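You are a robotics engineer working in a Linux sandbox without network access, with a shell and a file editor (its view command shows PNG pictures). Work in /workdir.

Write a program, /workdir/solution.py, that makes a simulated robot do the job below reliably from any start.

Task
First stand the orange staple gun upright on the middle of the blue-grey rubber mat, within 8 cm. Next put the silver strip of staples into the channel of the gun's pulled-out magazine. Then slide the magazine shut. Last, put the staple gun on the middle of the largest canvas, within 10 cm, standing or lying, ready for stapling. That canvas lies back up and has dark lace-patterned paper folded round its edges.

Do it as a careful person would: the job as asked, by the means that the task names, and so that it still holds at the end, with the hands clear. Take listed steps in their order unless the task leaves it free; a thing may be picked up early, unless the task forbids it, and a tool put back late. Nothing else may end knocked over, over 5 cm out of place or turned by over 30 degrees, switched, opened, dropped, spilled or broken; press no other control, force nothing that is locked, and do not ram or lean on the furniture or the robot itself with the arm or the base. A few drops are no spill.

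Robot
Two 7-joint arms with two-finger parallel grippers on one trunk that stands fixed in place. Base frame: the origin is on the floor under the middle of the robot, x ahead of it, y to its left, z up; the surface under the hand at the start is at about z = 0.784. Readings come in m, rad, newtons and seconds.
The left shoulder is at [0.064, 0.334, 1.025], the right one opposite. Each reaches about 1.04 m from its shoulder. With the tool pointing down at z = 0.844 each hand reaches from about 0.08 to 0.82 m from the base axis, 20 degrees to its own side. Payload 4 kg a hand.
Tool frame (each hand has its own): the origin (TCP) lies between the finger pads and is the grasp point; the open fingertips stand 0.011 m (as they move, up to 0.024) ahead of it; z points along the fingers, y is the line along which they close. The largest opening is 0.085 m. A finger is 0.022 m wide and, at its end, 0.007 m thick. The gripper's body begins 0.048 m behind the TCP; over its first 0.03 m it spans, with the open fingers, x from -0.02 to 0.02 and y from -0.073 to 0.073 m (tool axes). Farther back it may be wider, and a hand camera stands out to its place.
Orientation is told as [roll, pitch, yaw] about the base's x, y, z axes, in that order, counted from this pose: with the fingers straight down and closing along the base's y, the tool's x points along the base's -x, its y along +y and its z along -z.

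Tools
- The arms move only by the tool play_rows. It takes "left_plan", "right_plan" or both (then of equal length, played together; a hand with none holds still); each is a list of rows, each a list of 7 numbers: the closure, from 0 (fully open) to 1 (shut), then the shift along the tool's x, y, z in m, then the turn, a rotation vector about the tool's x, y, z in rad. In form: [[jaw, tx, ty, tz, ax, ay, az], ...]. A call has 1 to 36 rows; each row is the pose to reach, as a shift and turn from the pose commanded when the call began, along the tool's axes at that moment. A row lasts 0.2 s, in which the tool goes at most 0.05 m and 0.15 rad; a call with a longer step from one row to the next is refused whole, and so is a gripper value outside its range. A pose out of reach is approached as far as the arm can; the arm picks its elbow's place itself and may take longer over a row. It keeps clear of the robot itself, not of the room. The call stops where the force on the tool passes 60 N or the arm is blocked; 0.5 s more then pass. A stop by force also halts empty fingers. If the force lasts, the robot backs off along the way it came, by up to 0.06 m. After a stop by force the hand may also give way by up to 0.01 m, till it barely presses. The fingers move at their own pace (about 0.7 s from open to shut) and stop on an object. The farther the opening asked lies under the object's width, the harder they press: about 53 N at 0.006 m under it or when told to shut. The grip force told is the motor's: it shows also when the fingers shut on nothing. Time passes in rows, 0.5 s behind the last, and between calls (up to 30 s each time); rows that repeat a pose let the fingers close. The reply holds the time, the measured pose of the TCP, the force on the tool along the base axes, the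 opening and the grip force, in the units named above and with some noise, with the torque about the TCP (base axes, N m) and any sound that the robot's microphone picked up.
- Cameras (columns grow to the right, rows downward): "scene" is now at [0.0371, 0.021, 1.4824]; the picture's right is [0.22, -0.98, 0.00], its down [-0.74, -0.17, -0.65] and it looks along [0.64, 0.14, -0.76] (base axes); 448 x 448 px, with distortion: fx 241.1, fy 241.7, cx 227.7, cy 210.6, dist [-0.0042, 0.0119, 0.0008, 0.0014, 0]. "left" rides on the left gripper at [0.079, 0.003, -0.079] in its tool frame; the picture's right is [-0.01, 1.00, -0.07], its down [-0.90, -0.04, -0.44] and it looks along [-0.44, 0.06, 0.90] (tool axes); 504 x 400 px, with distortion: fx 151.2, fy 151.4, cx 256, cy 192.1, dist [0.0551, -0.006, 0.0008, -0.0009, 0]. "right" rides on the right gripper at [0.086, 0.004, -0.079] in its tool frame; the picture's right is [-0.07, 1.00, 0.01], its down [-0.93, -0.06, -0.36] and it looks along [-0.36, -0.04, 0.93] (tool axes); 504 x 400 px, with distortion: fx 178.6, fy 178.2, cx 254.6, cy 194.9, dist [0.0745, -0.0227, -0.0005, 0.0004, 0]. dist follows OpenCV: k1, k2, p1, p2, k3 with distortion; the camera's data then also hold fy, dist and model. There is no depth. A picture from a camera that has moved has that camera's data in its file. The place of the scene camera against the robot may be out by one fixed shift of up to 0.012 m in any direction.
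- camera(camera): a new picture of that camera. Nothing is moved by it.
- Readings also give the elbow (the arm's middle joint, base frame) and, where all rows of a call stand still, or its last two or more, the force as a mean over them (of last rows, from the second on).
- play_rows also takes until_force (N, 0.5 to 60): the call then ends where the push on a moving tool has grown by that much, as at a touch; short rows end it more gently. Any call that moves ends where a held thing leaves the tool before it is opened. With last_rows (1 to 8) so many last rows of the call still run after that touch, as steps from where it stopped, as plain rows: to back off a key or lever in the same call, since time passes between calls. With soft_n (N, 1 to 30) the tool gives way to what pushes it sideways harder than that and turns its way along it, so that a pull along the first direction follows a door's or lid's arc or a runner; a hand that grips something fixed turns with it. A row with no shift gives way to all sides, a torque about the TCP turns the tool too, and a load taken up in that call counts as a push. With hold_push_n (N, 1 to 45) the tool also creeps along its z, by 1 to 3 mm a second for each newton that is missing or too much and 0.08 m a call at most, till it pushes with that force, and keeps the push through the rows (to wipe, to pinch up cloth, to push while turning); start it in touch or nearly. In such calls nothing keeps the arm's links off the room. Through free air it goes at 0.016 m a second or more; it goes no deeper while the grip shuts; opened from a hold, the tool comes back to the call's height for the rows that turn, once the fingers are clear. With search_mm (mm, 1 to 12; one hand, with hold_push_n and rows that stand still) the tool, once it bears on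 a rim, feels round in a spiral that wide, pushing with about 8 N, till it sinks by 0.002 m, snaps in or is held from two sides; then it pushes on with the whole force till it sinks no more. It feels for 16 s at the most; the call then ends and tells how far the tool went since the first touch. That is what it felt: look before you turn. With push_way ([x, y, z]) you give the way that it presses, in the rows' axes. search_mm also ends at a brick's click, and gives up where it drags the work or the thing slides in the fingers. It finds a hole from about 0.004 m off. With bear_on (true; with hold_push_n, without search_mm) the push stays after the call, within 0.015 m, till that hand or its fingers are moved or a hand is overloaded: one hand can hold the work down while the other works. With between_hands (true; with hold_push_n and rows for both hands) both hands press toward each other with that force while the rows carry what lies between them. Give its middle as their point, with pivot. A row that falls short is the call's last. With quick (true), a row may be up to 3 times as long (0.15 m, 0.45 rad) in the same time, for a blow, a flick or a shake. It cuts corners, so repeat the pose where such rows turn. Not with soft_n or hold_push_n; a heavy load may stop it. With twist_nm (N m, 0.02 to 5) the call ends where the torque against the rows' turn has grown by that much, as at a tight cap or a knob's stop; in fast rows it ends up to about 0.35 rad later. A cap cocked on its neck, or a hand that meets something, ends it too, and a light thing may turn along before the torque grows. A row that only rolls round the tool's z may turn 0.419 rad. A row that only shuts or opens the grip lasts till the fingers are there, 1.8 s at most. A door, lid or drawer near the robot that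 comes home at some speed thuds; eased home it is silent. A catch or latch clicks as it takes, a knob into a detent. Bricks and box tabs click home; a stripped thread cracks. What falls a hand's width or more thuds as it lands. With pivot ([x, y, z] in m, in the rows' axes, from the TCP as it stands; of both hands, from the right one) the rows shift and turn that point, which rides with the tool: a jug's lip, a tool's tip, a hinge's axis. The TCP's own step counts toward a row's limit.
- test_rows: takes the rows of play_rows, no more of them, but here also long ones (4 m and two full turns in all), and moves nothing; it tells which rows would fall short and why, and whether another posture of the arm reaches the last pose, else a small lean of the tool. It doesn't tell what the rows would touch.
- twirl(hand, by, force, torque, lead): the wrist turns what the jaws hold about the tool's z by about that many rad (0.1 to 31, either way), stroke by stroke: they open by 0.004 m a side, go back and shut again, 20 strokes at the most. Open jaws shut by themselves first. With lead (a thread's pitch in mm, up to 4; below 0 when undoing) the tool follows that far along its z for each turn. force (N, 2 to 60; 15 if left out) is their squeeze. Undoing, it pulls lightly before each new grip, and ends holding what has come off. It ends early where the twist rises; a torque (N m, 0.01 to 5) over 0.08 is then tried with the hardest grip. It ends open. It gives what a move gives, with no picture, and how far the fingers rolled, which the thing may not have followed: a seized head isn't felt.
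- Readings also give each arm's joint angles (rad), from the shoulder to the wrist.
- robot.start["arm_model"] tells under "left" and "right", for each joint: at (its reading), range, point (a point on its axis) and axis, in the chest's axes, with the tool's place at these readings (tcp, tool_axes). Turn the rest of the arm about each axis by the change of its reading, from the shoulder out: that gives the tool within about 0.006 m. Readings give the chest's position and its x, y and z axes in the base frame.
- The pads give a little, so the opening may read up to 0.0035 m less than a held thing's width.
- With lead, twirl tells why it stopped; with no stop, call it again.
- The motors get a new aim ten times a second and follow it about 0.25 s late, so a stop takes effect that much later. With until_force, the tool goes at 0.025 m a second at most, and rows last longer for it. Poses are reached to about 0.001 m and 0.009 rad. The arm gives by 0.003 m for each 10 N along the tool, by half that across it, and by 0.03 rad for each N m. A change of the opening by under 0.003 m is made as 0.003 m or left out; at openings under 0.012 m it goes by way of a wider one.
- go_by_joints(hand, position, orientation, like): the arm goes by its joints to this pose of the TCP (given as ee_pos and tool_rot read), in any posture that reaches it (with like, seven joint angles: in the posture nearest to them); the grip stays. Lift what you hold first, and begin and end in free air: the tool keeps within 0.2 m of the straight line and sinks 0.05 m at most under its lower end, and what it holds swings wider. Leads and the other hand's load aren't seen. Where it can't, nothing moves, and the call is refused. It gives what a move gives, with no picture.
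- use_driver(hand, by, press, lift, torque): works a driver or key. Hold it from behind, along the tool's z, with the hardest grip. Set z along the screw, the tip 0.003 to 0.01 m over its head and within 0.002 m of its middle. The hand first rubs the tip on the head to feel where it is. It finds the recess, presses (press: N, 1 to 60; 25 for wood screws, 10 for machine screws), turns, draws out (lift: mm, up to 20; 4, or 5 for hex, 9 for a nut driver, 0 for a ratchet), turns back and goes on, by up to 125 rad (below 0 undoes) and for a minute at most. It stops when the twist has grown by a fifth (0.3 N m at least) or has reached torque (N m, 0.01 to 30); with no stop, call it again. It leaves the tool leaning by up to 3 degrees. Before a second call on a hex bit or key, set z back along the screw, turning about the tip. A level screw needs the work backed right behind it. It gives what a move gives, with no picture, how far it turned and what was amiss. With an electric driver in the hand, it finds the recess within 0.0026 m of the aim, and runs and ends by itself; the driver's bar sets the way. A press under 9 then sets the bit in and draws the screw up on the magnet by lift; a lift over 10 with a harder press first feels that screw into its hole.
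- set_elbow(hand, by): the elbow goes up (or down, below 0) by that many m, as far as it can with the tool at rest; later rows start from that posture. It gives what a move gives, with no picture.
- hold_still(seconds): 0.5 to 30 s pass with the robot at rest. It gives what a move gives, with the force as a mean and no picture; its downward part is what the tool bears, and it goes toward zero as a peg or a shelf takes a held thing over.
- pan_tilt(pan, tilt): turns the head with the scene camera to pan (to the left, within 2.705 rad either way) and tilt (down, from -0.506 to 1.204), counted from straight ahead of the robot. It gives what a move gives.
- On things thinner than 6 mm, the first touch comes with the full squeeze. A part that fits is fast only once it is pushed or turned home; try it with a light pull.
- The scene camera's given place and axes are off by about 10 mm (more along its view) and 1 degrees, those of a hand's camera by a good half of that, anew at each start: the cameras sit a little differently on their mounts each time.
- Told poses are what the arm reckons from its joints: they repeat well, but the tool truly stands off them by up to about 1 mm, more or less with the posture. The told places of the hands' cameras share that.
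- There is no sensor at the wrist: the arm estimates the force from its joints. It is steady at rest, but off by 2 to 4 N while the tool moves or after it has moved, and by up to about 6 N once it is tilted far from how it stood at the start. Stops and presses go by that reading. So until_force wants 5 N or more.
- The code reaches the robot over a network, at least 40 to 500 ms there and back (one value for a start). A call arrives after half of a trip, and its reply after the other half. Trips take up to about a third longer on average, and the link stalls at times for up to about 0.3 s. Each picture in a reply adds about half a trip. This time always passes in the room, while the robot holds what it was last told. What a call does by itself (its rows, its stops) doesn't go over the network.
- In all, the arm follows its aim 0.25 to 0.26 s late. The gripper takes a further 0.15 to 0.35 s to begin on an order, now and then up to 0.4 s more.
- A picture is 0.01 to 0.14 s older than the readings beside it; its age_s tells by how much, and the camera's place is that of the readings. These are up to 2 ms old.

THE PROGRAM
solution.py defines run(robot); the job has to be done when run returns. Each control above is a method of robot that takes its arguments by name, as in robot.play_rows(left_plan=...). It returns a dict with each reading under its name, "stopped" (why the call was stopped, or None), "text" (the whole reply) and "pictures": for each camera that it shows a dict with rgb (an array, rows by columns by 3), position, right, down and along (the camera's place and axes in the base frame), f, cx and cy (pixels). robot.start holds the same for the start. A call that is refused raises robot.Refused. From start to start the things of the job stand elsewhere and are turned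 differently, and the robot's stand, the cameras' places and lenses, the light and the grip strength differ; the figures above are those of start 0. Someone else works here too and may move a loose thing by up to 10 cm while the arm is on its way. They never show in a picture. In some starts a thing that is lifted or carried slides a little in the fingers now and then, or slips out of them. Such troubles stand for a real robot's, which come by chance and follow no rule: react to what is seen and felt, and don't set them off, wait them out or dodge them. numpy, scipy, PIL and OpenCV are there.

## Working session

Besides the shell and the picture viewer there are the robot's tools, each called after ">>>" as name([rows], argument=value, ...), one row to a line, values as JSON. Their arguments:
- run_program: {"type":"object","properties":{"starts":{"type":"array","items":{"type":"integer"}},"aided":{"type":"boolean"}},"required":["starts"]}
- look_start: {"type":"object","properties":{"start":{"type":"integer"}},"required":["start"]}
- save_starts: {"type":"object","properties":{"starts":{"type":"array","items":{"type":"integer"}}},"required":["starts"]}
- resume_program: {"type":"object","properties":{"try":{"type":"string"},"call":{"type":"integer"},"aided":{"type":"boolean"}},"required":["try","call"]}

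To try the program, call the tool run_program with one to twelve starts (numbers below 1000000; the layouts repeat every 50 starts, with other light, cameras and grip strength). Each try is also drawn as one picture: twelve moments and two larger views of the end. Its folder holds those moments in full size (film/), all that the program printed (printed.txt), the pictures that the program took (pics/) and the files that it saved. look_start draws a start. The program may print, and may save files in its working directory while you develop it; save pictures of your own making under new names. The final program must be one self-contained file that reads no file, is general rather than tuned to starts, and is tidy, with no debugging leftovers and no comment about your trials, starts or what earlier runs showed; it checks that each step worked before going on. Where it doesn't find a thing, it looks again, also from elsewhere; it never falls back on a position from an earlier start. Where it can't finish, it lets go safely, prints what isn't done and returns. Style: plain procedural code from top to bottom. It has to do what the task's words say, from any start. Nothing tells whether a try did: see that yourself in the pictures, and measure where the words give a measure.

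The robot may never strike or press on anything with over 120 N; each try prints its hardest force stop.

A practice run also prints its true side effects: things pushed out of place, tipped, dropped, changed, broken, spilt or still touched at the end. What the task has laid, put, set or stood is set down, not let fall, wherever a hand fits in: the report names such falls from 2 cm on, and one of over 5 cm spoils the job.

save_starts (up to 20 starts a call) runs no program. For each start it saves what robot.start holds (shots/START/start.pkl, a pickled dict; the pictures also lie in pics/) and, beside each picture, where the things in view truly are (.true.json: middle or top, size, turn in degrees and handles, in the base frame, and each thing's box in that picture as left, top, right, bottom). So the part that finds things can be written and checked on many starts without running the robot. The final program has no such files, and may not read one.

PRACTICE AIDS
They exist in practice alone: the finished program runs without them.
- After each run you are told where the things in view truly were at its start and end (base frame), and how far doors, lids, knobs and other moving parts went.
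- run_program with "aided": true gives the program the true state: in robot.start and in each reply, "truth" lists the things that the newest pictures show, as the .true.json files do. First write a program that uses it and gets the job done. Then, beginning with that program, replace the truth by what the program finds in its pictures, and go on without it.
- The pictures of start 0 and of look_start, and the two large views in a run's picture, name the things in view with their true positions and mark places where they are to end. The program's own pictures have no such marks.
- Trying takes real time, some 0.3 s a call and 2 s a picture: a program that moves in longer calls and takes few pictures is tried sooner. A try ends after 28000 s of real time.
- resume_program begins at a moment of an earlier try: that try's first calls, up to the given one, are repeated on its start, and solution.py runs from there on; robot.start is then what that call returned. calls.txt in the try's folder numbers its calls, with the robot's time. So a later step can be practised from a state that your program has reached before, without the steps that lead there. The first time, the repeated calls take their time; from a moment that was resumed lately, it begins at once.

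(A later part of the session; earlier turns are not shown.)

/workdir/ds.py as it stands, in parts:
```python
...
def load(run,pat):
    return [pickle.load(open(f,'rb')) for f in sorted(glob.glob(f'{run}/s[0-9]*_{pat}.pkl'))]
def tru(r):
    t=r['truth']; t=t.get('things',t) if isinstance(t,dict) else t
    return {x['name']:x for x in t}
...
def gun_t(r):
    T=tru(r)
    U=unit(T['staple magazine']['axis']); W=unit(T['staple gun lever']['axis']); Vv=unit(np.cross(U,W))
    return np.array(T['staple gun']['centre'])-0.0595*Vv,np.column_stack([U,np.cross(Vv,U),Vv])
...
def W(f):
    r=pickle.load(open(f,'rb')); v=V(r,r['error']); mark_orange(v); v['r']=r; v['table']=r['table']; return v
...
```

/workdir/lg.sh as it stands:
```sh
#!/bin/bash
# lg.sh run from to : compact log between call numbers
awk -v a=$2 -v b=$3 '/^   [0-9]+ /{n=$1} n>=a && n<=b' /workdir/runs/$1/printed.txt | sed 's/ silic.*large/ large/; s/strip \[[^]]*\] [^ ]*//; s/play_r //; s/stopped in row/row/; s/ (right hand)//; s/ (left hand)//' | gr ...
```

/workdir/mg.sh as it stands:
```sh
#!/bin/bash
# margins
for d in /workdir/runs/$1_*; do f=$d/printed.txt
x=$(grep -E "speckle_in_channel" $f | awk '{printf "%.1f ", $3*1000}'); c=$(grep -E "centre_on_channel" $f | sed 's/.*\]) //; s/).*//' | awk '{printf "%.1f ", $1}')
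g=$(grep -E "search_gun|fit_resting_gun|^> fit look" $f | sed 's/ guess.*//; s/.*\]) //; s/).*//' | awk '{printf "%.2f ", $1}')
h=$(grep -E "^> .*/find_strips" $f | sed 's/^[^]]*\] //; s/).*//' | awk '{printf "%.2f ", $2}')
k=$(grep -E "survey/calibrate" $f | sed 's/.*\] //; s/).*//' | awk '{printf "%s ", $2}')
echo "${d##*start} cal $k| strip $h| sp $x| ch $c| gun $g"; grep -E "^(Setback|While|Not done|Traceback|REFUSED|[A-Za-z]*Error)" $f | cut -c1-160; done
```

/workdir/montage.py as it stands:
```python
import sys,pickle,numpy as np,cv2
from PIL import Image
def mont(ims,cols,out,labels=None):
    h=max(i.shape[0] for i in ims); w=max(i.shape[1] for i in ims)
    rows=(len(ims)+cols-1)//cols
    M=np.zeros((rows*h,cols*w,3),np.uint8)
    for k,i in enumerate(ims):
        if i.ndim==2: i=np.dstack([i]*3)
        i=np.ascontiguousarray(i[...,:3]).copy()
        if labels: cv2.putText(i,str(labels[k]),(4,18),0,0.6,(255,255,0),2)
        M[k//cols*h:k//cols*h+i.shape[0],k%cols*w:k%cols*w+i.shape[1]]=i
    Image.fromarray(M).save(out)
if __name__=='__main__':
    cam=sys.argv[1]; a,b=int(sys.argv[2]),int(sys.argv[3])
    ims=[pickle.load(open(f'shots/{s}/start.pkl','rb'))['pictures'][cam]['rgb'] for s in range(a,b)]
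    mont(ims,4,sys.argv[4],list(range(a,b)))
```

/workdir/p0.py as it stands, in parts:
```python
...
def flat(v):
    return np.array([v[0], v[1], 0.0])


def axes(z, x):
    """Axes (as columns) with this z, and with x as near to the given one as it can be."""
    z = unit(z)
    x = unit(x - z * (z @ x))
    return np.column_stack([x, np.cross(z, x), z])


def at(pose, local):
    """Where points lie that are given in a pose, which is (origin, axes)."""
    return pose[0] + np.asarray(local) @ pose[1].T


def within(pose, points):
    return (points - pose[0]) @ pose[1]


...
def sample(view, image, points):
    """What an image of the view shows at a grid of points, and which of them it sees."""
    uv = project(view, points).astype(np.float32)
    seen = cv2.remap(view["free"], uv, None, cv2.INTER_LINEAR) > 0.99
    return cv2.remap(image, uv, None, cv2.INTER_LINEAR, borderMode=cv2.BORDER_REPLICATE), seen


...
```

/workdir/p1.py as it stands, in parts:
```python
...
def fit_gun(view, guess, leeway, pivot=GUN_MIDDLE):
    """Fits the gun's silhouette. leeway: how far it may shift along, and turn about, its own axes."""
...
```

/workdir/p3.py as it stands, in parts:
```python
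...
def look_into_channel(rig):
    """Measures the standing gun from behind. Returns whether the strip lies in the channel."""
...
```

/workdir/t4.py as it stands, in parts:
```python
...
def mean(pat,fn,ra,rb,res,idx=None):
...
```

>>> run_program(starts=[287,5101,5202,5307,5408,5511,5613,5716,5821,5925,6031,6136], aided=true)

```text
start 287: the program ran to its end; ended at 382 s after 218 calls; force stops 0; side effects: none; picture: runs/051_start287/film.png
truly, at the start (base frame, m): staple gun middle [0.541, -0.217, 0.802], turned 171.0 degrees; iron rest top [0.415, 0.125, 0.792], turned -1.0 degrees; strip of staples middle [0.578, 0.136, 0.791], turned 87.0 degrees; staple channel top [0.468, -0.078, 0.805], turned 171.0 degrees; staple magazine middle [0.471, -0.061, 0.805], slid to 0.0948 (shut 0.0, open 0.095); large canvas middle [0.799, -0.032, 0.795], turned -176.0 degrees; staple gun lever middle [0.616, -0.202, 0.799], turned to -0.0 degrees (shut 0.0, open 27.0); silicone iron rest middle [0.415, 0.125, 0.79], turned -1.0 degrees
truly, at the end (base frame, m): staple gun middle [0.78, -0.044, 0.847], turned -43.0 degrees; iron rest top [0.415, 0.125, 0.792], turned -1.0 degrees; strip of staples middle [17.042, -29.153, -99.989], turned 179.0 degrees; staple channel top [0.815, -0.007, 0.791], turned -43.0 degrees; staple magazine middle [0.827, 0.006, 0.796], slid to 0.0 (shut 0.0, open 0.095); large canvas middle [0.797, -0.034, 0.795], turned -175.0 degrees; staple box middle [0.496, 0.594, 0.797], turned -68.0 degrees; staple lifter middle [0.567, 0.506, 0.798], turned 0.0 degrees; pine offcut middle [0.48, 0.758, 0.797], turned -12.0 degrees; pencil middle [0.714, 0.558, 0.79], turned 11.0 degrees
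truly, parts that move: staple magazine slides from 0 (shut) to 95 (open) mm: 94.8 at the start, -0 to 94.9 on the way, 0 at the end; staple gun lever turns from 0 (shut) to 27 (open) degrees: -0 at the start, -0 to -0 on the way, -0 at the end

start 5101: the program ran to its end; ended at 335 s after 189 calls; force stops 0; side effects: none; picture: runs/051_start5101/film.png
truly, at the start (base frame, m): staple gun middle [0.515, -0.257, 0.789], turned 162.0 degrees; iron rest top [0.398, -0.001, 0.779], turned -98.0 degrees; strip of staples middle [0.652, 0.203, 0.778], turned -178.0 degrees; staple channel top [0.465, -0.109, 0.792], turned 162.0 degrees; staple magazine middle [0.47, -0.092, 0.792], slid to 0.0949 (shut 0.0, open 0.095); large canvas middle [0.91, 0.03, 0.782], turned 86.0 degrees; staple gun lever middle [0.592, -0.254, 0.787], turned to -0.0 degrees (shut 0.0, open 27.0); silicone iron rest middle [0.398, -0.001, 0.777], turned -98.0 degrees; staple lifter middle [0.651, 0.453, 0.785], turned -8.0 degrees; claw hammer middle [0.734, 0.303, 0.788], turned 7.0 degrees
truly, at the end (base frame, m): staple gun middle [0.903, 0.037, 0.835], turned -52.0 degrees; iron rest top [0.398, -0.001, 0.779], turned -98.0 degrees; strip of staples middle [12.413, -31.37, -100.002], turned 178.0 degrees; staple channel top [0.943, 0.068, 0.779], turned -52.0 degrees; staple magazine middle [0.956, 0.079, 0.783], slid to 0.0 (shut 0.0, open 0.095); large canvas middle [0.91, 0.031, 0.782], turned 87.0 degrees; staple box middle [0.589, 0.554, 0.784], turned -151.0 degrees; staple lifter middle [0.651, 0.453, 0.785], turned -8.0 degrees; pine offcut middle [0.555, 0.71, 0.784], turned -13.0 degrees; silicone iron rest middle [0.398, -0.001, 0.777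], turned -98.0 degrees
truly, parts that move: staple magazine slides from 0 (shut) to 95 (open) mm: 94.9 at the start, 0 to 95 on the way, 0 at the end; staple gun lever turns from 0 (shut) to 27 (open) degrees: -0 at the start, -0 to -0 on the way, -0 at the end

start 5202: the program ran to its end; ended at 381 s after 208 calls; force stops 0; side effects: none; picture: runs/051_start5202/film.png
truly, at the start (base frame, m): staple gun middle [0.523, -0.202, 0.788], turned 166.0 degrees; iron rest top [0.438, 0.076, 0.779], turned 139.0 degrees; strip of staples middle [0.466, 0.299, 0.777], turned -24.0 degrees; staple channel top [0.466, -0.056, 0.791], turned 166.0 degrees; staple magazine middle [0.471, -0.039, 0.791], slid to 0.0949 (shut 0.0, open 0.095); large canvas middle [0.936, 0.154, 0.782], turned 177.0 degrees; staple gun lever middle [0.599, -0.196, 0.786], turned to -0.0 degrees (shut 0.0, open 27.0); silicone iron rest middle [0.438, 0.076, 0.776], turned 139.0 degrees; staple lifter middle [0.63, 0.503, 0.784], turned -2.0 degrees; claw hammer middle [0.704, 0.385, 0.787], turned 7.0 degrees
truly, at the end (base frame, m): staple gun middle [0.895, 0.142, 0.834], turned -36.0 degrees; iron rest top [0.438, 0.076, 0.779], turned 139.0 degrees; strip of staples middle [13.686, -30.802, -100.003], turned 1.0 degrees; staple channel top [0.926, 0.183, 0.778], turned -36.0 degrees; staple magazine middle [0.936, 0.196, 0.782], slid to 0.0 (shut 0.0, open 0.095); large canvas middle [0.936, 0.154, 0.782], turned 177.0 degrees; staple lifter middle [0.63, 0.503, 0.784], turned -2.0 degrees; staple box middle [0.565, 0.61, 0.783], turned -114.0 degrees; pine offcut middle [0.543, 0.765, 0.783], turned -34.0 degrees; small canvas middle [0.667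, -0.612, 0.782], turned -86.0 degrees; teal dotted cotton middle [0.667, -0.613, 0.774], its own corners [[0.521, -0.485, 0.774], [0.539, -0.755, 0.774], [0.81, -0.738, 0.774], [0.792, -0.469, 0.774]], 100% lying open
truly, parts that move: staple magazine slides from 0 (shut) to 95 (open) mm: 94.9 at the start, -0 to 95 on the way, 0 at the end; staple gun lever turns from 0 (shut) to 27 (open) degrees: -0 at the start, -0 to -0 on the way, -0 at the end

start 5307: the program ran to its end; ended at 490 s after 221 calls; force stops 0; side effects: none; picture: runs/051_start5307/film.png
truly, at the start (base frame, m): staple gun middle [0.517, -0.197, 0.804], turned -160.0 degrees; iron rest top [0.476, 0.124, 0.795], turned 42.0 degrees; strip of staples middle [0.366, 0.399, 0.794], turned 85.0 degrees; staple channel top [0.462, -0.051, 0.804], turned -160.0 degrees; staple magazine middle [0.466, -0.034, 0.804], slid to 0.095 (shut 0.0, open 0.095); large canvas middle [0.875, 0.019, 0.798], turned 91.0 degrees; silicone iron rest middle [0.476, 0.124, 0.793], turned 42.0 degrees; staple gun lever middle [0.594, -0.192, 0.803], turned to -0.0 degrees (shut 0.0, open 27.0)
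truly, at the end (base frame, m): staple gun middle [0.866, 0.032, 0.805], turned 116.0 degrees; iron rest top [0.474, 0.124, 0.795], turned 41.0 degrees; strip of staples middle [13.419, -30.908, -99.986], turned 180.0 degrees; staple channel top [0.912, 0.092, 0.806], turned 116.0 degrees; staple magazine middle [0.929, 0.089, 0.806], slid to 0.0 (shut 0.0, open 0.095); large canvas middle [0.878, 0.02, 0.798], turned 91.0 degrees; staple lifter middle [0.628, 0.517, 0.801], turned -6.0 degrees; staple box middle [0.564, 0.603, 0.8], turned -81.0 degrees; pine offcut middle [0.529, 0.761, 0.8], turned 2.0 degrees; small canvas middle [0.659, -0.608, 0.799], turned -86.0 degrees; teal dotted cotton middle [0.66, -0.608, 0.79], its own corners [[0.515, -0.479, 0.79], [0.53, -0.749, 0.79], [0.801, -0.735, 0.79], [0.786, -0.465, 0.791]], 100% lying open
truly, parts that move: staple magazine slides from 0 (shut) to 95 (open) mm: 95 at the start, 0 to 95 on the way, 0 at the end; staple gun lever turns from 0 (shut) to 27 (open) degrees: -0 at the start, -0 to -0 on the way, -0 at the end

start 5408: the program ran to its end; ended at 401 s after 225 calls; force stops 0; side effects: none; picture: runs/051_start5408/film.png
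truly, at the start (base frame, m): staple gun middle [0.54, -0.174, 0.789], turned -157.0 degrees; iron rest top [0.39, 0.089, 0.781], turned -7.0 degrees; strip of staples middle [0.281, 0.372, 0.779], turned -73.0 degrees; staple channel top [0.479, -0.03, 0.789], turned -157.0 degrees; staple magazine middle [0.483, -0.013, 0.789], slid to 0.095 (shut 0.0, open 0.095); large canvas middle [0.89, 0.125, 0.784], turned -172.0 degrees; silicone iron rest middle [0.39, 0.089, 0.778], turned -7.0 degrees; staple gun lever middle [0.617, -0.165, 0.789], turned to -0.0 degrees (shut 0.0, open 27.0); staple lifter middle [0.622, 0.545, 0.786], turned -4.0 degrees
truly, at the end (base frame, m): staple gun middle [0.391, 0.067, 0.841], turned -4.0 degrees; iron rest top [0.39, 0.089, 0.781], turned -7.0 degrees; strip of staples middle [0.281, 0.372, 0.779], turned -73.0 degrees; staple channel top [0.399, 0.182, 0.784], turned -4.0 degrees; staple magazine middle [0.4, 0.199, 0.789], slid to 0.0641 (shut 0.0, open 0.095); large canvas middle [0.893, 0.126, 0.784], turned -171.0 degrees; staple lifter middle [0.622, 0.545, 0.786], turned -4.0 degrees; staple box middle [0.564, 0.634, 0.785], turned -115.0 degrees; pine offcut middle [0.531, 0.748, 0.785], turned 34.0 degrees; staple gun lever middle [0.391, 0.073, 0.917], turned to -0.0 degrees (shut 0.0, open 27.0); small canvas middle [0.701, -0.578, 0.784], turned -84.0 degrees; teal dotted cotton middle [0.702, -0.579, 0.776], its own corners [[0.551, -0.456, 0.776], [0.579, -0.725, 0.776], [0.849, -0.699, 0.776], [0.821, -0.43, 0.776]], 100% lying open
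truly, parts that move: staple magazine slides from 0 (shut) to 95 (open) mm: 95 at the start, 64.1 to 95 on the way, 64.1 at the end; staple gun lever turns from 0 (shut) to 27 (open) degrees: -0 at the start, -0 to -0 on the way, -0 at the end

start 5511: the program ran to its end; ended at 317 s after 191 calls; force stops 0; side effects: none; picture: runs/051_start5511/film.png
truly, at the start (base frame, m): staple gun middle [0.468, -0.327, 0.799], turned -164.0 degrees; iron rest top [0.456, -0.032, 0.791], turned 83.0 degrees; strip of staples middle [0.281, 0.118, 0.789], turned -19.0 degrees; staple channel top [0.424, -0.177, 0.799], turned -164.0 degrees; staple magazine middle [0.43, -0.16, 0.799], slid to 0.095 (shut 0.0, open 0.095); large canvas middle [0.934, -0.033, 0.794], turned -98.0 degrees; silicone iron rest middle [0.456, -0.032, 0.788], turned 83.0 degrees; staple gun lever middle [0.545, -0.327, 0.799], turned to -0.0 degrees (shut 0.0, open 27.0); staple lifter middle [0.635, 0.38, 0.796], turned -12.0 degrees; claw hammer middle [0.681, 0.256, 0.8], turned -1.0 degrees
truly, at the end (base frame, m): staple gun middle [0.934, -0.045, 0.846], turned -52.0 degrees; iron rest top [0.456, -0.032, 0.791], turned 83.0 degrees; strip of staples middle [11.001, -31.929, -99.991], turned -2.0 degrees; staple channel top [0.974, -0.013, 0.79], turned -52.0 degrees; staple magazine middle [0.988, -0.003, 0.794], slid to 0.0 (shut 0.0, open 0.095); large canvas middle [0.934, -0.033, 0.794], turned -99.0 degrees; staple box middle [0.589, 0.476, 0.795], turned -126.0 degrees; staple lifter middle [0.635, 0.38, 0.796], turned -12.0 degrees; pine offcut middle [0.608, 0.621, 0.795], turned -5.0 degrees; silicone iron rest middle [0.456, -0.032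, 0.788], turned 83.0 degrees; sanding block middle [0.622, 0.719, 0.8], turned -10.0 degrees
truly, parts that move: staple magazine slides from 0 (shut) to 95 (open) mm: 95 at the start, -0 to 95 on the way, 0 at the end; staple gun lever turns from 0 (shut) to 27 (open) degrees: -0 at the start, -0 to -0 on the way, -0 at the end

start 5613: the program ran to its end; ended at 336 s after 198 calls; force stops 0; side effects: none; picture: runs/051_start5613/film.png
truly, at the start (base frame, m): staple gun middle [0.567, -0.165, 0.786], turned -155.0 degrees; iron rest top [0.46, 0.19, 0.777], turned -86.0 degrees; strip of staples middle [0.361, 0.324, 0.776], turned 125.0 degrees; staple channel top [0.501, -0.023, 0.786], turned -155.0 degrees; staple magazine middle [0.505, -0.005, 0.786], slid to 0.095 (shut 0.0, open 0.095); large canvas middle [0.814, 0.085, 0.78], turned -78.0 degrees; silicone iron rest middle [0.46, 0.19, 0.775], turned -86.0 degrees; staple gun lever middle [0.643, -0.154, 0.785], turned to -0.0 degrees (shut 0.0, open 27.0); staple lifter middle [0.634, 0.555, 0.783], turned -6.0 degrees
truly, at the end (base frame, m): staple gun middle [0.789, 0.074, 0.833], turned -35.0 degrees; iron rest top [0.46, 0.19, 0.777], turned -86.0 degrees; strip of staples middle [15.692, -29.844, -100.004], turned -179.0 degrees; staple channel top [0.819, 0.116, 0.777], turned -35.0 degrees; staple magazine middle [0.828, 0.129, 0.781], slid to 0.0 (shut 0.0, open 0.095); large canvas middle [0.814, 0.085, 0.78], turned -78.0 degrees; staple lifter middle [0.634, 0.555, 0.783], turned -6.0 degrees; staple box middle [0.568, 0.652, 0.782], turned -76.0 degrees; pine offcut middle [0.502, 0.79, 0.782], turned 31.0 degrees; silicone iron rest middle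 [0.46, 0.19, 0.775], turned -86.0 degrees
truly, parts that move: staple magazine slides from 0 (shut) to 95 (open) mm: 95 at the start, -0 to 95 on the way, 0 at the end; staple gun lever turns from 0 (shut) to 27 (open) degrees: -0 at the start, -0 to -0 on the way, -0 at the end

start 5716: the program ran to its end; ended at 734 s after 493 calls; force stops 0; side effects: none; picture: runs/051_start5716/film.png
truly, at the start (base frame, m): staple gun middle [0.534, -0.229, 0.791], turned -162.0 degrees; iron rest top [0.377, 0.171, 0.782], turned 17.0 degrees; strip of staples middle [0.458, 0.445, 0.781], turned 77.0 degrees; staple channel top [0.484, -0.081, 0.791], turned -162.0 degrees; staple magazine middle [0.489, -0.064, 0.791], slid to 0.095 (shut 0.0, open 0.095); large canvas middle [0.819, -0.072, 0.785], turned 90.0 degrees; staple gun lever middle [0.611, -0.227, 0.79], turned to -0.0 degrees (shut 0.0, open 27.0); silicone iron rest middle [0.377, 0.171, 0.78], turned 17.0 degrees
truly, at the end (base frame, m): staple gun middle [0.387, 0.152, 0.842], turned 0.0 degrees; iron rest top [0.377, 0.17, 0.782], turned 17.0 degrees; strip of staples middle [0.394, 0.391, 0.781], turned 172.0 degrees; staple channel top [0.388, 0.287, 0.786], turned 0.0 degrees; staple magazine middle [0.388, 0.304, 0.79], slid to 0.0846 (shut 0.0, open 0.095); large canvas middle [0.822, -0.071, 0.785], turned 90.0 degrees; staple box middle [0.604, 0.568, 0.787], turned -96.0 degrees; staple gun lever middle [0.387, 0.158, 0.919], turned to -0.0 degrees (shut 0.0, open 27.0); staple lifter middle [0.675, 0.485, 0.788], turned 10.0 degrees; silicone iron rest middle [0.377, 0.17, 0.78], turned 17.0 degrees; pine offcut middle [0.627, 0.743, 0.787], turned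 -20.0 degrees
truly, parts that move: staple magazine slides from 0 (shut) to 95 (open) mm: 95 at the start, 84.6 to 95 on the way, 84.6 at the end; staple gun lever turns from 0 (shut) to 27 (open) degrees: -0 at the start, -0 to -0 on the way, -0 at the end

start 5821: the program ran to its end; ended at 328 s after 187 calls; force stops 0; side effects: none; picture: runs/051_start5821/film.png
truly, at the start (base frame, m): staple gun middle [0.487, -0.198, 0.802], turned 165.0 degrees; iron rest top [0.428, 0.104, 0.793], turned -153.0 degrees; strip of staples middle [0.303, 0.326, 0.791], turned -56.0 degrees; staple channel top [0.429, -0.053, 0.805], turned 165.0 degrees; staple magazine middle [0.434, -0.036, 0.805], slid to 0.0949 (shut 0.0, open 0.095); large canvas middle [0.788, 0.107, 0.796], turned -73.0 degrees; staple gun lever middle [0.564, -0.191, 0.8], turned to -0.0 degrees (shut 0.0, open 27.0); silicone iron rest middle [0.428, 0.104, 0.79], turned -153.0 degrees
truly, at the end (base frame, m): staple gun middle [0.786, 0.1, 0.848], turned -34.0 degrees; iron rest top [0.428, 0.104, 0.793], turned -153.0 degrees; strip of staples middle [13.925, -30.678, -99.989], turned 0.0 degrees; staple channel top [0.815, 0.143, 0.792], turned -34.0 degrees; staple magazine middle [0.824, 0.157, 0.796], slid to 0.0 (shut 0.0, open 0.095); large canvas middle [0.786, 0.106, 0.796], turned -74.0 degrees; staple lifter middle [0.584, 0.511, 0.798], turned -4.0 degrees; staple box middle [0.523, 0.622, 0.797], turned -94.0 degrees; pine offcut middle [0.479, 0.766, 0.797], turned 17.0 degrees; small canvas middle [0.635, -0.607, 0.796], turned -85.0 degrees; teal dotted cotton middle [0.635, -0.607, 0.788], its own corners [[0.488, -0.481, 0.788],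 [0.508, -0.75, 0.788], [0.779, -0.732, 0.788], [0.759, -0.462, 0.788]], 100% lying open
truly, parts that move: staple magazine slides from 0 (shut) to 95 (open) mm: 94.9 at the start, -0 to 95 on the way, 0 at the end; staple gun lever turns from 0 (shut) to 27 (open) degrees: -0 at the start, -0 to -0 on the way, -0 at the end

start 5925: the program ran to its end; ended at 391 s after 193 calls; force stops 0; side effects: none; picture: runs/051_start5925/film.png
truly, at the start (base frame, m): staple gun middle [0.526, -0.212, 0.799], turned 164.0 degrees; iron rest top [0.444, 0.008, 0.789], turned -105.0 degrees; strip of staples middle [0.351, 0.257, 0.788], turned 87.0 degrees; staple channel top [0.471, -0.065, 0.802], turned 164.0 degrees; staple magazine middle [0.476, -0.048, 0.802], slid to 0.0949 (shut 0.0, open 0.095); large canvas middle [0.851, -0.022, 0.792], turned 9.0 degrees; silicone iron rest middle [0.444, 0.008, 0.787], turned -105.0 degrees; staple gun lever middle [0.603, -0.207, 0.797], turned to -0.0 degrees (shut 0.0, open 27.0)
truly, at the end (base frame, m): staple gun middle [0.825, -0.029, 0.845], turned -43.0 degrees; iron rest top [0.444, 0.008, 0.789], turned -105.0 degrees; strip of staples middle [13.352, -30.954, -99.992], turned 180.0 degrees; staple channel top [0.86, 0.009, 0.788], turned -43.0 degrees; staple magazine middle [0.872, 0.021, 0.793], slid to 0.0 (shut 0.0, open 0.095); large canvas middle [0.851, -0.022, 0.792], turned 9.0 degrees; staple box middle [0.587, 0.6, 0.794], turned -57.0 degrees; staple lifter middle [0.639, 0.511, 0.795], turned 50.0 degrees; pine offcut middle [0.545, 0.749, 0.794], turned -21.0 degrees; silicone iron rest middle [0.444, 0.008, 0.787], turned -105.0 degrees; small canvas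 middle [0.665, -0.623, 0.793], turned -87.0 degrees; teal dotted cotton middle [0.666, -0.624, 0.784], its own corners [[0.521, -0.494, 0.784], [0.536, -0.764, 0.784], [0.807, -0.751, 0.784], [0.792, -0.481, 0.785]], 100% lying open
truly, parts that move: staple magazine slides from 0 (shut) to 95 (open) mm: 94.9 at the start, 0 to 94.9 on the way, 0 at the end; staple gun lever turns from 0 (shut) to 27 (open) degrees: -0 at the start, -0 to -0 on the way, -0 at the end

start 6031: the program ran to its end; ended at 317 s after 188 calls; force stops 0; side effects: none; picture: runs/051_start6031/film.png
truly, at the start (base frame, m): staple gun middle [0.529, -0.282, 0.785], turned -159.0 degrees; iron rest top [0.407, -0.007, 0.776], turned -17.0 degrees; strip of staples middle [0.478, 0.311, 0.775], turned -149.0 degrees; staple channel top [0.472, -0.136, 0.785], turned -159.0 degrees; staple magazine middle [0.476, -0.119, 0.785], slid to 0.095 (shut 0.0, open 0.095); large canvas middle [0.855, -0.074, 0.779], turned -176.0 degrees; silicone iron rest middle [0.407, -0.007, 0.774], turned -17.0 degrees; staple gun lever middle [0.606, -0.275, 0.784], turned to -0.0 degrees (shut 0.0, open 27.0)
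truly, at the end (base frame, m): staple gun middle [0.841, -0.083, 0.832], turned -47.0 degrees; iron rest top [0.407, -0.007, 0.776], turned -17.0 degrees; strip of staples middle [13.969, -30.761, -100.005], turned -180.0 degrees; staple channel top [0.878, -0.048, 0.775], turned -47.0 degrees; staple magazine middle [0.891, -0.037, 0.78], slid to 0.0 (shut 0.0, open 0.095); large canvas middle [0.855, -0.074, 0.779], turned -176.0 degrees; staple box middle [0.58, 0.526, 0.781], turned -56.0 degrees; staple lifter middle [0.626, 0.427, 0.782], turned -2.0 degrees; pine offcut middle [0.587, 0.663, 0.781], turned 29.0 degrees; silicone iron rest middle [0.407, -0.007, 0.774], turned -17.0 degrees; sanding block middle [0.585, 0.774, 0.786], turned -4.0 degrees
truly, parts that move: staple magazine slides from 0 (shut) to 95 (open) mm: 95 at the start, 0 to 95 on the way, 0 at the end; staple gun lever turns from 0 (shut) to 27 (open) degrees: -0 at the start, -0 to -0 on the way, -0 at the end

start 6136: the program ran to its end; ended at 379 s after 187 calls; force stops 0; side effects: none; picture: runs/051_start6136/film.png
truly, at the start (base frame, m): staple gun middle [0.498, -0.275, 0.803], turned 161.0 degrees; iron rest top [0.364, 0.016, 0.793], turned 30.0 degrees; strip of staples middle [0.507, 0.219, 0.792], turned 28.0 degrees; staple channel top [0.451, -0.125, 0.806], turned 161.0 degrees; staple magazine middle [0.456, -0.109, 0.806], slid to 0.0949 (shut 0.0, open 0.095); large canvas middle [0.737, -0.005, 0.796], turned 173.0 degrees; silicone iron rest middle [0.364, 0.016, 0.791], turned 30.0 degrees; staple gun lever middle [0.575, -0.273, 0.801], turned to -0.0 degrees (shut 0.0, open 27.0)
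truly, at the end (base frame, m): staple gun middle [0.725, -0.011, 0.849], turned -54.0 degrees; iron rest top [0.364, 0.016, 0.793], turned 30.0 degrees; strip of staples middle [11.709, -31.642, -99.988], turned -2.0 degrees; staple channel top [0.766, 0.019, 0.792], turned -54.0 degrees; staple magazine middle [0.78, 0.029, 0.797], slid to 0.0 (shut 0.0, open 0.095); large canvas middle [0.737, -0.005, 0.796], turned 173.0 degrees; staple box middle [0.582, 0.533, 0.798], turned -134.0 degrees; staple lifter middle [0.646, 0.424, 0.799], turned -15.0 degrees; silicone iron rest middle [0.364, 0.016, 0.791], turned 30.0 degrees
truly, parts that move: staple magazine slides from 0 (shut) to 95 (open) mm: 94.9 at the start, 0 to 94.9 on the way, 0 at the end; staple gun lever turns from 0 (shut) to 27 (open) degrees: -0 at the start, -0 to -0 on the way, -0 at the end
```

```bash
cd /workdir && ./mg.sh 051; grep -h "/find_flat_thing" -B1 runs/051*/printed.txt | grep find_rect | awk '{print $(NF-1)}' | tr -d ')' | tr '\n' ' '
```

```text
287 cal 712 570 | strip 0.70 1.19 1.13 | sp 2.9 26.2 | ch 2.6 2.2 2.2 2.5 | gun 0.90 0.96 0.96 0.92 0.96 0.95 0.92 0.83 0.83 0.92 0.91 0.88 0.79 
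Setback while standing the gun on the mat: the right hand lost its hold
5101 cal 959 839 | strip 0.52 1.07 0.92 | sp 2.3 28.0 | ch 2.6 2.2 2.6 | gun 0.87 0.96 0.96 0.88 0.82 0.82 0.93 0.86 0.92 0.89 
5202 cal 1283 801 | strip 1.03 1.23 1.42 | sp 1.7 27.6 | ch 2.6 2.1 2.1 2.0 2.6 | gun 0.87 0.97 0.96 0.87 0.84 0.82 0.94 0.88 0.88 0.89 
5307 cal 679 806 | strip 1.41 1.02 1.15 | sp 1.5 20.6 | ch 2.3 1.8 2.1 | gun 0.93 0.95 0.90 0.83 0.82 0.94 0.93 0.89 0.90 0.81 0.92 0.96 0.93 
REFUSED go_by_joints {'hand': 'right', 'position': [0.5, -0.36, 1.05], 'orientation': [0.0, 0.0, -1.5707963267948966], 'like': [-0.8, 0.65, -1.34, 1.43, 0.63, 1
Setback while shutting the magazine: it found no way there; nothing moved
Setback while putting the gun on the canvas: the right hand lost its hold
5408 cal 1254 417 | strip 0.81 | sp | ch 0.8 0.8 0.8 0.8 0.8 | gun 0.92 0.97 0.97 0.94 0.97 0.86 0.97 0.97 0.95 0.96 0.97 0.92 0.82 0.91 0.74 0.93 0.82 0.92 0.81 0.93 0.81 
Setback while standing the gun on the mat: the right hand lost its hold
Setback while standing the gun on the mat: the right hand lost its hold
Setback while standing the gun on the mat: the right hand lost its hold
Setback while loading the strip: the open channel doesn't show
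Setback while loading the strip: the open channel doesn't show
Setback while loading the strip: the open channel doesn't show
Setback while loading the strip: the open channel doesn't show
Setback while loading the strip: the open channel doesn't show
Not done: loading the strip, shutting the magazine, putting the gun on the canvas
5511 cal 1051 658 | strip 0.84 1.58 1.38 | sp 1.3 30.8 | ch 2.6 2.1 2.6 | gun 0.92 0.96 0.89 0.88 0.83 0.94 0.88 0.90 0.76 
5613 cal 666 1022 | strip 1.20 1.26 1.51 | sp 1.4 17.4 | ch 2.1 1.7 2.0 | gun 0.89 0.58 0.94 0.95 0.86 0.79 0.82 0.94 0.86 0.94 0.88 
Setback while standing the gun on the mat: the gun is no longer where it was seen
5716 cal 716 793 | strip 1.24 1.30 1.36 1.30 1.28 1.20 1.36 1.24 1.29 1.29 1.35 1.24 1.30 1.08 1.05 1.15 1.08 | sp 3.0 2.9 2.3 2.7 2.7 3.0 2.8 | ch 1.7 1.0 1.8 1.0 1.7 0.9 1.8 1.0 1.9 1.0 1.7 1.8 | gun 0.89 0.95 0.95 0.91 0.95 0.94 0.87 0.80 0.87 0.83 0.85 0.83 0.87 0.81 0.87 0.81 0.87 0.80 0.87 0.82 
Setback while standing the gun on the mat: the right hand lost its hold
Setback while loading the strip: the channel doesn't show under the strip
Setback while loading the strip: the channel doesn't show under the strip
Setback while loading the strip: the channel doesn't show under the strip
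Setback while loading the strip: the channel doesn't show under the strip
Setback while loading the strip: the channel doesn't show under the strip
Setback while loading the strip: the left hand lost its hold
Setback while loading the strip: the left hand lost its hold
Not done: loading the strip, shutting the magazine, putting the gun on the canvas
5821 cal 939 650 | strip 0.94 1.27 1.50 | sp 1.1 19.3 | ch 2.4 2.1 2.4 | gun 0.93 0.95 0.88 0.81 0.82 0.94 0.86 0.90 0.90 
5925 cal 1063 515 | strip 1.02 1.07 1.37 | sp 1.0 30.3 | ch 2.5 1.9 2.4 | gun 0.92 0.96 0.96 0.89 0.86 0.82 0.95 0.88 0.91 0.92 
6031 cal 1296 556 | strip 1.27 1.58 1.55 | sp 1.4 22.2 | ch 2.2 1.8 2.1 | gun 0.93 0.96 0.88 0.78 0.78 0.93 0.93 0.89 0.89 0.87 
6136 cal 945 418 | strip 1.30 1.58 1.22 | sp 1.2 20.7 | ch 2.4 2.1 2.3 | gun 0.94 0.96 0.89 0.80 0.79 0.94 0.95 0.89 0.94 0.84 
0.8386 0.5173 0.8161 0.7921 0.8049 0.8321 0.7650 0.7701 0.6760 0.8013 0.7401 0.7835 0.8736 0.5952 0.8177 0.8670 0.7427 0.7644 0.6356 0.7777 0.8198 0.7564 0.8220 
```

```bash
cd /workdir && for s in 051_start5408 051_start5716 051_start287 050_start276; do echo == $s; grep -E -B3 "^Setback while standing" runs/$s/printed.txt | grep -v "^> " | sed 's/ strip.*//; s/ silic.*//; s/play_r //' | cut -c1-200; done; grep -B6 -A1 REFUSED runs/051_start5307/printed.txt | cut -c1-220; python3 - <<'E'
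from ds import *
for run in ('051_start5408','051_start5716','051_start287','050_start276'):
    o=[]
    for f in sorted(glob.glob(f'runs/{run}/s[0-9]*.pkl'))[11:40]:
        T=tru(pickle.load(open(f,'rb')))
        if 'staple magazine' in T: o.append((f.split('/')[-1][1:4],T['staple magazine'].get('now')))
    print(run,*[f'{a}:{b}' for a,b in o])
E
```

```text
== 051_start5408
   49 R t98 [0.5695, -0.1676, 0.805] F[-0.2, -0.8, 1.0] o0.0443/0 q[ 0.33  0.78  0.04  1.53 -0.04  0.82 -1.37] el1.32 10  
   50 R t101 [0.5693, -0.1678, 0.8053] F[-0.1, -0.1, 3.4] o0.0265/52 q[ 0.33  0.78  0.04  1.53 -0.04  0.82 -1.37] el1.32   
   51 R t102 [0.57, -0.1675, 0.8461] F[-0.3, 0.5, -0.4] o0.0000/36 q[ 0.33  0.72  0.04  1.49 -0.04  0.92 -1.37] el1.34  stopped in row 3 (right hand): the held thing left the tool; the comma 
Setback while standing the gun on the mat: the right hand lost its hold
--
   70 R t134 [0.5467, -0.0357, 0.9121] F[-2.8, -1.6, 1.1] o0.0000/42 q[ 1.74  1.4   1.03  2.18 -0.98 -0.64 -1.76] el1.09  stopped in row 7 (right hand): the held thing left the tool; the comma 
Setback while standing the gun on the mat: the right hand lost its hold
--
   95 R t179 [0.5469, -0.0516, 0.9084] F[-2.1, -2.1, 1.6] o0.0000/38 q[ 1.71  1.4   1.    2.23 -0.91 -0.71 -1.84] el1.09  stopped in row 7 (right hand): the held thing left the tool; the comma 
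Setback while standing the gun on the mat: the right hand lost its hold
== 051_start5716
   57 R t113 [0.5514, -0.0392, 0.9044] F[-0.5, 1.9, 2.4] o0.0000/60 q[ 1.53  1.    0.78  2.19 -0.9  -0.68 -1.46] el1.25  stopped in row 7 (right hand): the held thing left the tool; the comma 
Setback while standing the gun on the mat: the right hand lost its hold
== 051_start287
   54 R t107 [0.5594, -0.1811, 0.9019] F[-2.2, 0.7, 1.3] o0.0000/44 q[ 1.    0.5   0.7   2.23  0.03 -0.18 -1.66] el1.39  stopped in row 7 (right hand): the held thing left the tool; the comma 
Setback while standing the gun on the mat: the right hand lost its hold
== 050_start276
   51 R t95 [0.5486, -0.2269, 0.8737] F[-1.0, 0.0, -0.5] o0.0000/67 q[ 0.35  0.47  0.15  1.94 -0.03  0.42 -1.38] el1.40  stopped in row 4 (right hand): the held thing left the tool; the comma 
Setback while standing the gun on the mat: the right hand lost its hold
   150 play_r L t308 [0.4784, 0.294, 0.8273] F[2.1, -0.8, 1.9] o0.0000/62 q[ 0.26  0.69  0.67  1.92 -0.94  1.04 -0.59] el1.35   
   151 play_r R t310 [0.4784, 0.0343, 0.8622] F[-0.3, -0.1, 0.8] o0.0580/0 q[-0.55  1.6  -1.4   1.92  1.08  0.3   0.61] el1.02   
   152 play_r R t312 [0.4769, -0.0211, 0.8853] F[0.4, -0.4, 0.8] o0.0580/0 q[-0.69  1.62 -1.51  1.96  1.    0.45  0.7 ] el1.01   
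   153 play_r L t314 [0.4777, 0.2933, 1.0004] F[2.2, -1.6, -0.3] o0.0000/62 q[ 0.39  0.41  0.82  1.69 -0.66  1.38 -0.96] el1.41   
   154 go_by_ L t320 [0.3305, 0.5206, 1.0199] F[1.9, -1.4, 0.5] o0.0000/61 q[ 0.04  0.09  0.72  1.87 -0.06  1.2   0.7 ] el1.44   
   155 play_r R t322 [0.477, -0.0213, 1.0003] F[0.8, -0.4, 2.4] o0.0580/0 q[-0.69  1.44 -1.71  1.92  0.86  0.56  0.59] el1.08   
REFUSED go_by_joints {'hand': 'right', 'position': [0.5, -0.36, 1.05], 'orientation': [0.0, 0.0, -1.5707963267948966], 'like': [-0.8, 0.65, -1.34, 1.43, 0.63, 1.55, 1.07]} it found no way there; nothing moved
Setback while shutting the magazine: it found no way there; nothing moved
051_start5408 042:0.095 045:0.095 048:0.095 058:0.095 061:0.095 066:0.095 069:0.095 080:0.0817 083:0.0817 086:0.0817 091:0.0817 094:0.0817 105:0.0641 108:0.0641 111:0.0641 116:0.0641 119:0.0641 122:0.0641 125:0.0641 138:0.0641 143:0.0641 146:0.0641 147:0.0641 148:0.0641 149:0.0641 156:0.0641 161:0.0641 164:0.0641 165:0.0641
051_start5716 042:0.095 045:0.095 048:0.095 053:0.095 056:0.095 067:0.0846 070:0.0846 073:0.0846 078:0.0846 081:0.0846 084:0.0846 087:0.0846 090:0.0846 103:0.0846 108:0.0846 111:0.0846 112:0.0846 113:0.0846 114:0.0846 119:0.0846 120:0.0846 121:0.0846 122:0.0846 125:0.0846 126:0.0846 127:0.0846 128:0.0846 143:0.0846 144:0.0846
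051_start287 042:0.0948 045:0.0948 048:0.0948 053:0.0949 061:0.0944 064:0.0944 067:0.0944 072:0.0944 075:0.0944 078:0.0944 081:0.0944 094:0.0944 099:0.0944 102:0.0944 103:0.0944 104:0.0944 105:0.0944 110:0.0944 111:0.0944 112:0.0944 113:0.0944 116:0.0944 117:0.0944 118:0.0944 119:0.0944 136:0.0944 137:0.0944 138:0.0944 139:0.0944
050_start276 042:0.095 045:0.095 050:0.095 058:0.0932 061:0.0932 066:0.0932 069:0.0932 072:0.0932 075:0.0932 088:0.0932 093:0.0932 096:0.0932 097:0.0932 098:0.0932 099:0.0932 104:0.0932 105:0.0932 106:0.0932 107:0.0932 110:0.0932 111:0.0932 112:0.0932 113:0.0932 126:0.0932 127:0.0932 128:0.0932 129:0.0932 138:0.0932 141:0.0932
```

```bash
cd /workdir && ./lg.sh 051_start5408 61 72 175; ./lg.sh 051_start5408 86 96 175;  ./lg.sh 051_start5408 111 123 175
```

```text
   61 pic right TRUE ([ 0.4899 -0.1816  0.7896] rpy[90.6  0.  96.3])  large [0.89, 0.125, 0.784] -172.0/0
> come_up_to_gun/fit_resting_gun (([ 0.4903 -0.1843  0.7898] rpy[88.7 -0.  96.8]) 0.9669) 0.0s
   62 R t124 [0.5786, -0.1663, 0.805] F[0.4, 0.6, -1.2] o0.0443/0 q[ 0.32  0.83  0.05  1.4  -0.05  0.96 -1.27] el1.31 10  
   63 R t126 [0.5788, -0.1659, 0.8054] F[1.4, 0.9, -1.1] o0.0267/52 q[ 0.32  0.83  0.04  1.4  -0.05  0.95 -1.27] el1.31   
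   64 R t127 [0.5788, -0.1662, 0.8452] F[0.3, -0.9, -6.4] o0.0267/52 q[ 0.33  0.78  0.05  1.37 -0.05  1.04 -1.27] el1.33   
   66 pic right TRUE ([ 0.4889 -0.1842  0.8297] rpy[90.6  0.6 96.9])  large [0.89, 0.125, 0.784] -172.0/0
> fit check_grip (([ 0.4884 -0.1867  0.8294] rpy[89.4  0.3 97.3]) 0.9595) guess ([ 0.4899 -0.1854  0.837 ] rpy[92.8 -0.1 97.1])
   67 R t130 [0.559, -0.1809, 0.8914] F[-1.8, -0.8, -5.8] o0.0267/52 q[ 0.93  0.51  0.64  2.22  0.06 -0.17 -1.66] el1.39   
   69 pic right TRUE ([ 0.505  -0.1876  0.8158] rpy[46.2 -0.6 90. ])  large [0.89, 0.125, 0.784] -172.0/0
> fit check_grip (([ 0.5036 -0.1883  0.8159] rpy[47.2 -1.4 90.1]) 0.9322) guess ([ 0.5041 -0.1895  0.8154] rpy[45.4 -0.1 90.2])
   70 R t134 [0.5467, -0.0357, 0.9121] F[-2.8, -1.6, 1.1] o0.0000/42 q[ 1.74  1.4   1.03  2.18 -0.98 -0.64 -1.76] el1.09  row 7: the held thing left the tool; the comma 
Setback while standing the gun on the mat: the right hand lost its hold
   71 R t136 [0.5467, -0.0357, 0.912] F[-2.4, -1.9, 1.0] o0.0459/0 q[ 1.74  1.4   1.03  2.18 -0.98 -0.64 -1.75] el1.09   
   72 R t138 [0.4866, -0.0353, 0.9148] F[-1.6, -2.2, 1.0] o0.0459/0 q[ 1.72  1.19  0.7   2.26 -1.23 -0.95 -1.48] el1.18   
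   86 pic right TRUE ([ 0.577  -0.0407  0.7896] rpy[90.6  0.  97.5])  large [0.89, 0.125, 0.784] -172.0/0
> come_up_to_gun/fit_resting_gun (([ 0.5767 -0.0438  0.7892] rpy[88.7 -0.2 98. ]) 0.9686) 0.0s
   87 R t169 [0.6637, -0.022, 0.8047] F[-1.9, -1.3, -0.3] o0.0448/0 q[ 0.48  1.09  0.04  0.82 -0.03  1.21 -1.46] el1.22 10  
   88 R t170 [0.664, -0.0218, 0.8046] F[-0.3, -0.8, -0.1] o0.0265/52 q[ 0.48  1.09  0.04  0.82 -0.03  1.21 -1.46] el1.22   
   89 R t172 [0.6646, -0.0227, 0.8437] F[-0.4, 0.2, -8.6] o0.0265/52 q[ 0.48  1.05  0.04  0.78 -0.03  1.28 -1.46] el1.23   
   91 pic right TRUE ([ 0.577  -0.0417  0.8296] rpy[90.6  0.  97.5])  large [0.89, 0.125, 0.784] -172.0/0
> fit check_grip (([ 0.5757 -0.0451  0.829 ] rpy[90.5  0.3 98.2]) 0.9473) guess ([ 0.5764 -0.0417  0.8291] rpy[88.5 -0.4 97.5])
   92 R t176 [0.558, -0.1806, 0.8909] F[-1.1, -1.4, -5.5] o0.0265/52 q[ 1.05  0.58  0.77  2.31  0.07 -0.36 -1.74] el1.37   
   94 pic right TRUE ([ 0.5069 -0.1886  0.8169] rpy[45.  -0.6 90. ])  large [0.89, 0.125, 0.784] -172.0/0
> fit check_grip (([ 0.5053 -0.1893  0.817 ] rpy[46.6 -1.2 89.8]) 0.9257) guess ([ 0.5056 -0.1911  0.8162] rpy[45.3  0.3 90.2])
   95 R t179 [0.5469, -0.0516, 0.9084] F[-2.1, -2.1, 1.6] o0.0000/38 q[ 1.71  1.4   1.    2.23 -0.91 -0.71 -1.84] el1.09  row 7: the held thing left the tool; the comma 
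Setback while standing the gun on the mat: the right hand lost its hold
   96 R t181 [0.5469, -0.0514, 0.9083] F[-2.0, -2.0, 1.7] o0.0459/0 q[ 1.71  1.4   1.    2.23 -0.91 -0.71 -1.84] el1.09   
   111 pic right TRUE ([ 0.6168 -0.0366  0.7881] rpy[84.3  0.  90.6])  large [0.893, 0.126, 0.784] -171.0/0
> come_up_to_gun/fit_resting_gun (([ 0.6163 -0.0388  0.7876] rpy[82.9 -0.4 90.7]) 0.9691) 0.0s
   112 R t215 [0.7039, -0.0298, 0.8106] F[-1.1, -1.1, -0.5] o0.0448/0 q[ 0.49  1.11  0.11  0.76 -0.05  1.17 -1.55] el1.21 10  
   113 R t216 [0.7041, -0.0296, 0.8107] F[-0.9, -0.6, -0.3] o0.0265/51 q[ 0.49  1.11  0.11  0.76 -0.05  1.17 -1.55] el1.21   
   114 R t218 [0.7042, -0.0303, 0.8502] F[-0.8, -0.3, -7.4] o0.0265/52 q[ 0.49  1.07  0.11  0.72 -0.05  1.25 -1.55] el1.23   
   116 pic right TRUE ([ 0.6158 -0.0376  0.827 ] rpy[84.2  0.  90.6])  large [0.893, 0.126, 0.784] -171.0/0
> fit check_grip (([ 0.6156 -0.0407  0.8278] rpy[84.1  0.6 91. ]) 0.9537) guess ([ 0.6165 -0.0394  0.8266] rpy[83.2 -0.1 90.9])
   117 R t222 [0.5584, -0.18, 0.89] F[-0.5, -0.3, -6.5] o0.0259/52 q[ 1.04  0.57  0.76  2.29  0.12 -0.33 -1.77] el1.38   
   119 pic right TRUE ([ 0.5065 -0.1907  0.8154] rpy[44.2  1.1 91.1])  large [0.893, 0.126, 0.784] -171.0/0
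> fit check_grip (([ 0.5051 -0.1913  0.8148] rpy[45.5  0.5 91.4]) 0.9110) guess ([ 0.5042 -0.19    0.8168] rpy[45.4  0.2 90.2])
   120 R t225 [0.5477, -0.0333, 0.9114] F[-2.6, -2.7, -4.7] o0.0259/52 q[ 1.78  1.52  1.09  2.16 -1.02 -0.59 -1.86] el1.04   
   122 pic right TRUE ([ 0.5648 -0.041   0.8215] rpy[-1.7 -0.  89.4])  large [0.893, 0.126, 0.784] -171.0/0
> fit check_grip (([ 0.5647 -0.0418  0.821 ] rpy[-1.6 -0.  89.9]) 0.9377) guess ([ 0.5636 -0.0422  0.8207] rpy[-0.3  0.  89.9])
   123 R t230 [0.3756, 0.0762, 0.9123] F[-2.2, -2.9, -5.0] o0.0257/52 q[ 1.64  1.07  0.11  1.95 -1.6  -1.47 -1.03] el1.23   
```

```bash
cd /workdir && cat > t55.py <<'E'
from ds import *
def sets():
    out=[]
    for run in sorted(glob.glob('runs/0*')):
        if int(run[5:8]) not in (17,20,24,28,29,38,50,51): continue
        last=None; far=None
        for f in sorted(glob.glob(run+'/s*look_into_channel.pkl')):
            r=pickle.load(open(f,'rb'))
            if r['left_ee_pos']==last: continue
            last=r['left_ee_pos']
            if last[2]-r['table']>0.15: far=f; continue
            try: g=gun_t(r)
            except KeyError: continue
            gun,m=fit_gun(W(far),(g[0]+[0.003,0.003,0],g[1]),[0.02,0.02,0.001,0.005,0.005,0.05])
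            gun=flat(gun[0])+(r['table']+0.006)*Z,axes(Z,gun[1][:,0])
            out.append((f,gun,g,tru(r)['staple magazine']['now']))
    return out
if __name__=='__main__':
    S=sets(); pickle.dump(S,open('caps.pkl','wb')); print(len(S))
    e=np.array([within(g,gun[0])[0] for f,gun,g,s in S]); print('u err',e.mean(),e.std(),e.min(),e.max())
    pick=S[::7][:14]+[s for s in S if s[3]<0.07][:1]+[s for s in S if 0.07<s[3]<0.09][:1]
    ims=[]
    for f,gun,g,s in pick:
        v=W(f); u,w=np.meshgrid(np.arange(0.08,0.23,0.0004),np.arange(-0.03,0.03,0.0004))
        im=sample(v,v['rgb'],at(gun,np.stack([u,w,0*u+0.02],-1)))[0].copy()
        for k in (0.191,0.204): cv2.line(im,(int((k+s-0.095-0.08)/0.0004),0),(int((k+s-0.095-0.08)/0.0004),25),(255,255,0),1)
        ims.append(im)
    ims+=[0*ims[0]]*(-len(ims)%4)
    cv2.imwrite('v/o55.png',np.vstack([np.hstack(ims[i:i+4]) for i in range(0,len(ims),4)])[...,::-1])
E
python3 t55.py
```

```text
139
u err 0.0012689915034810617 0.0009445547437600311 -0.0006619659245670492 0.004804227975564688
```

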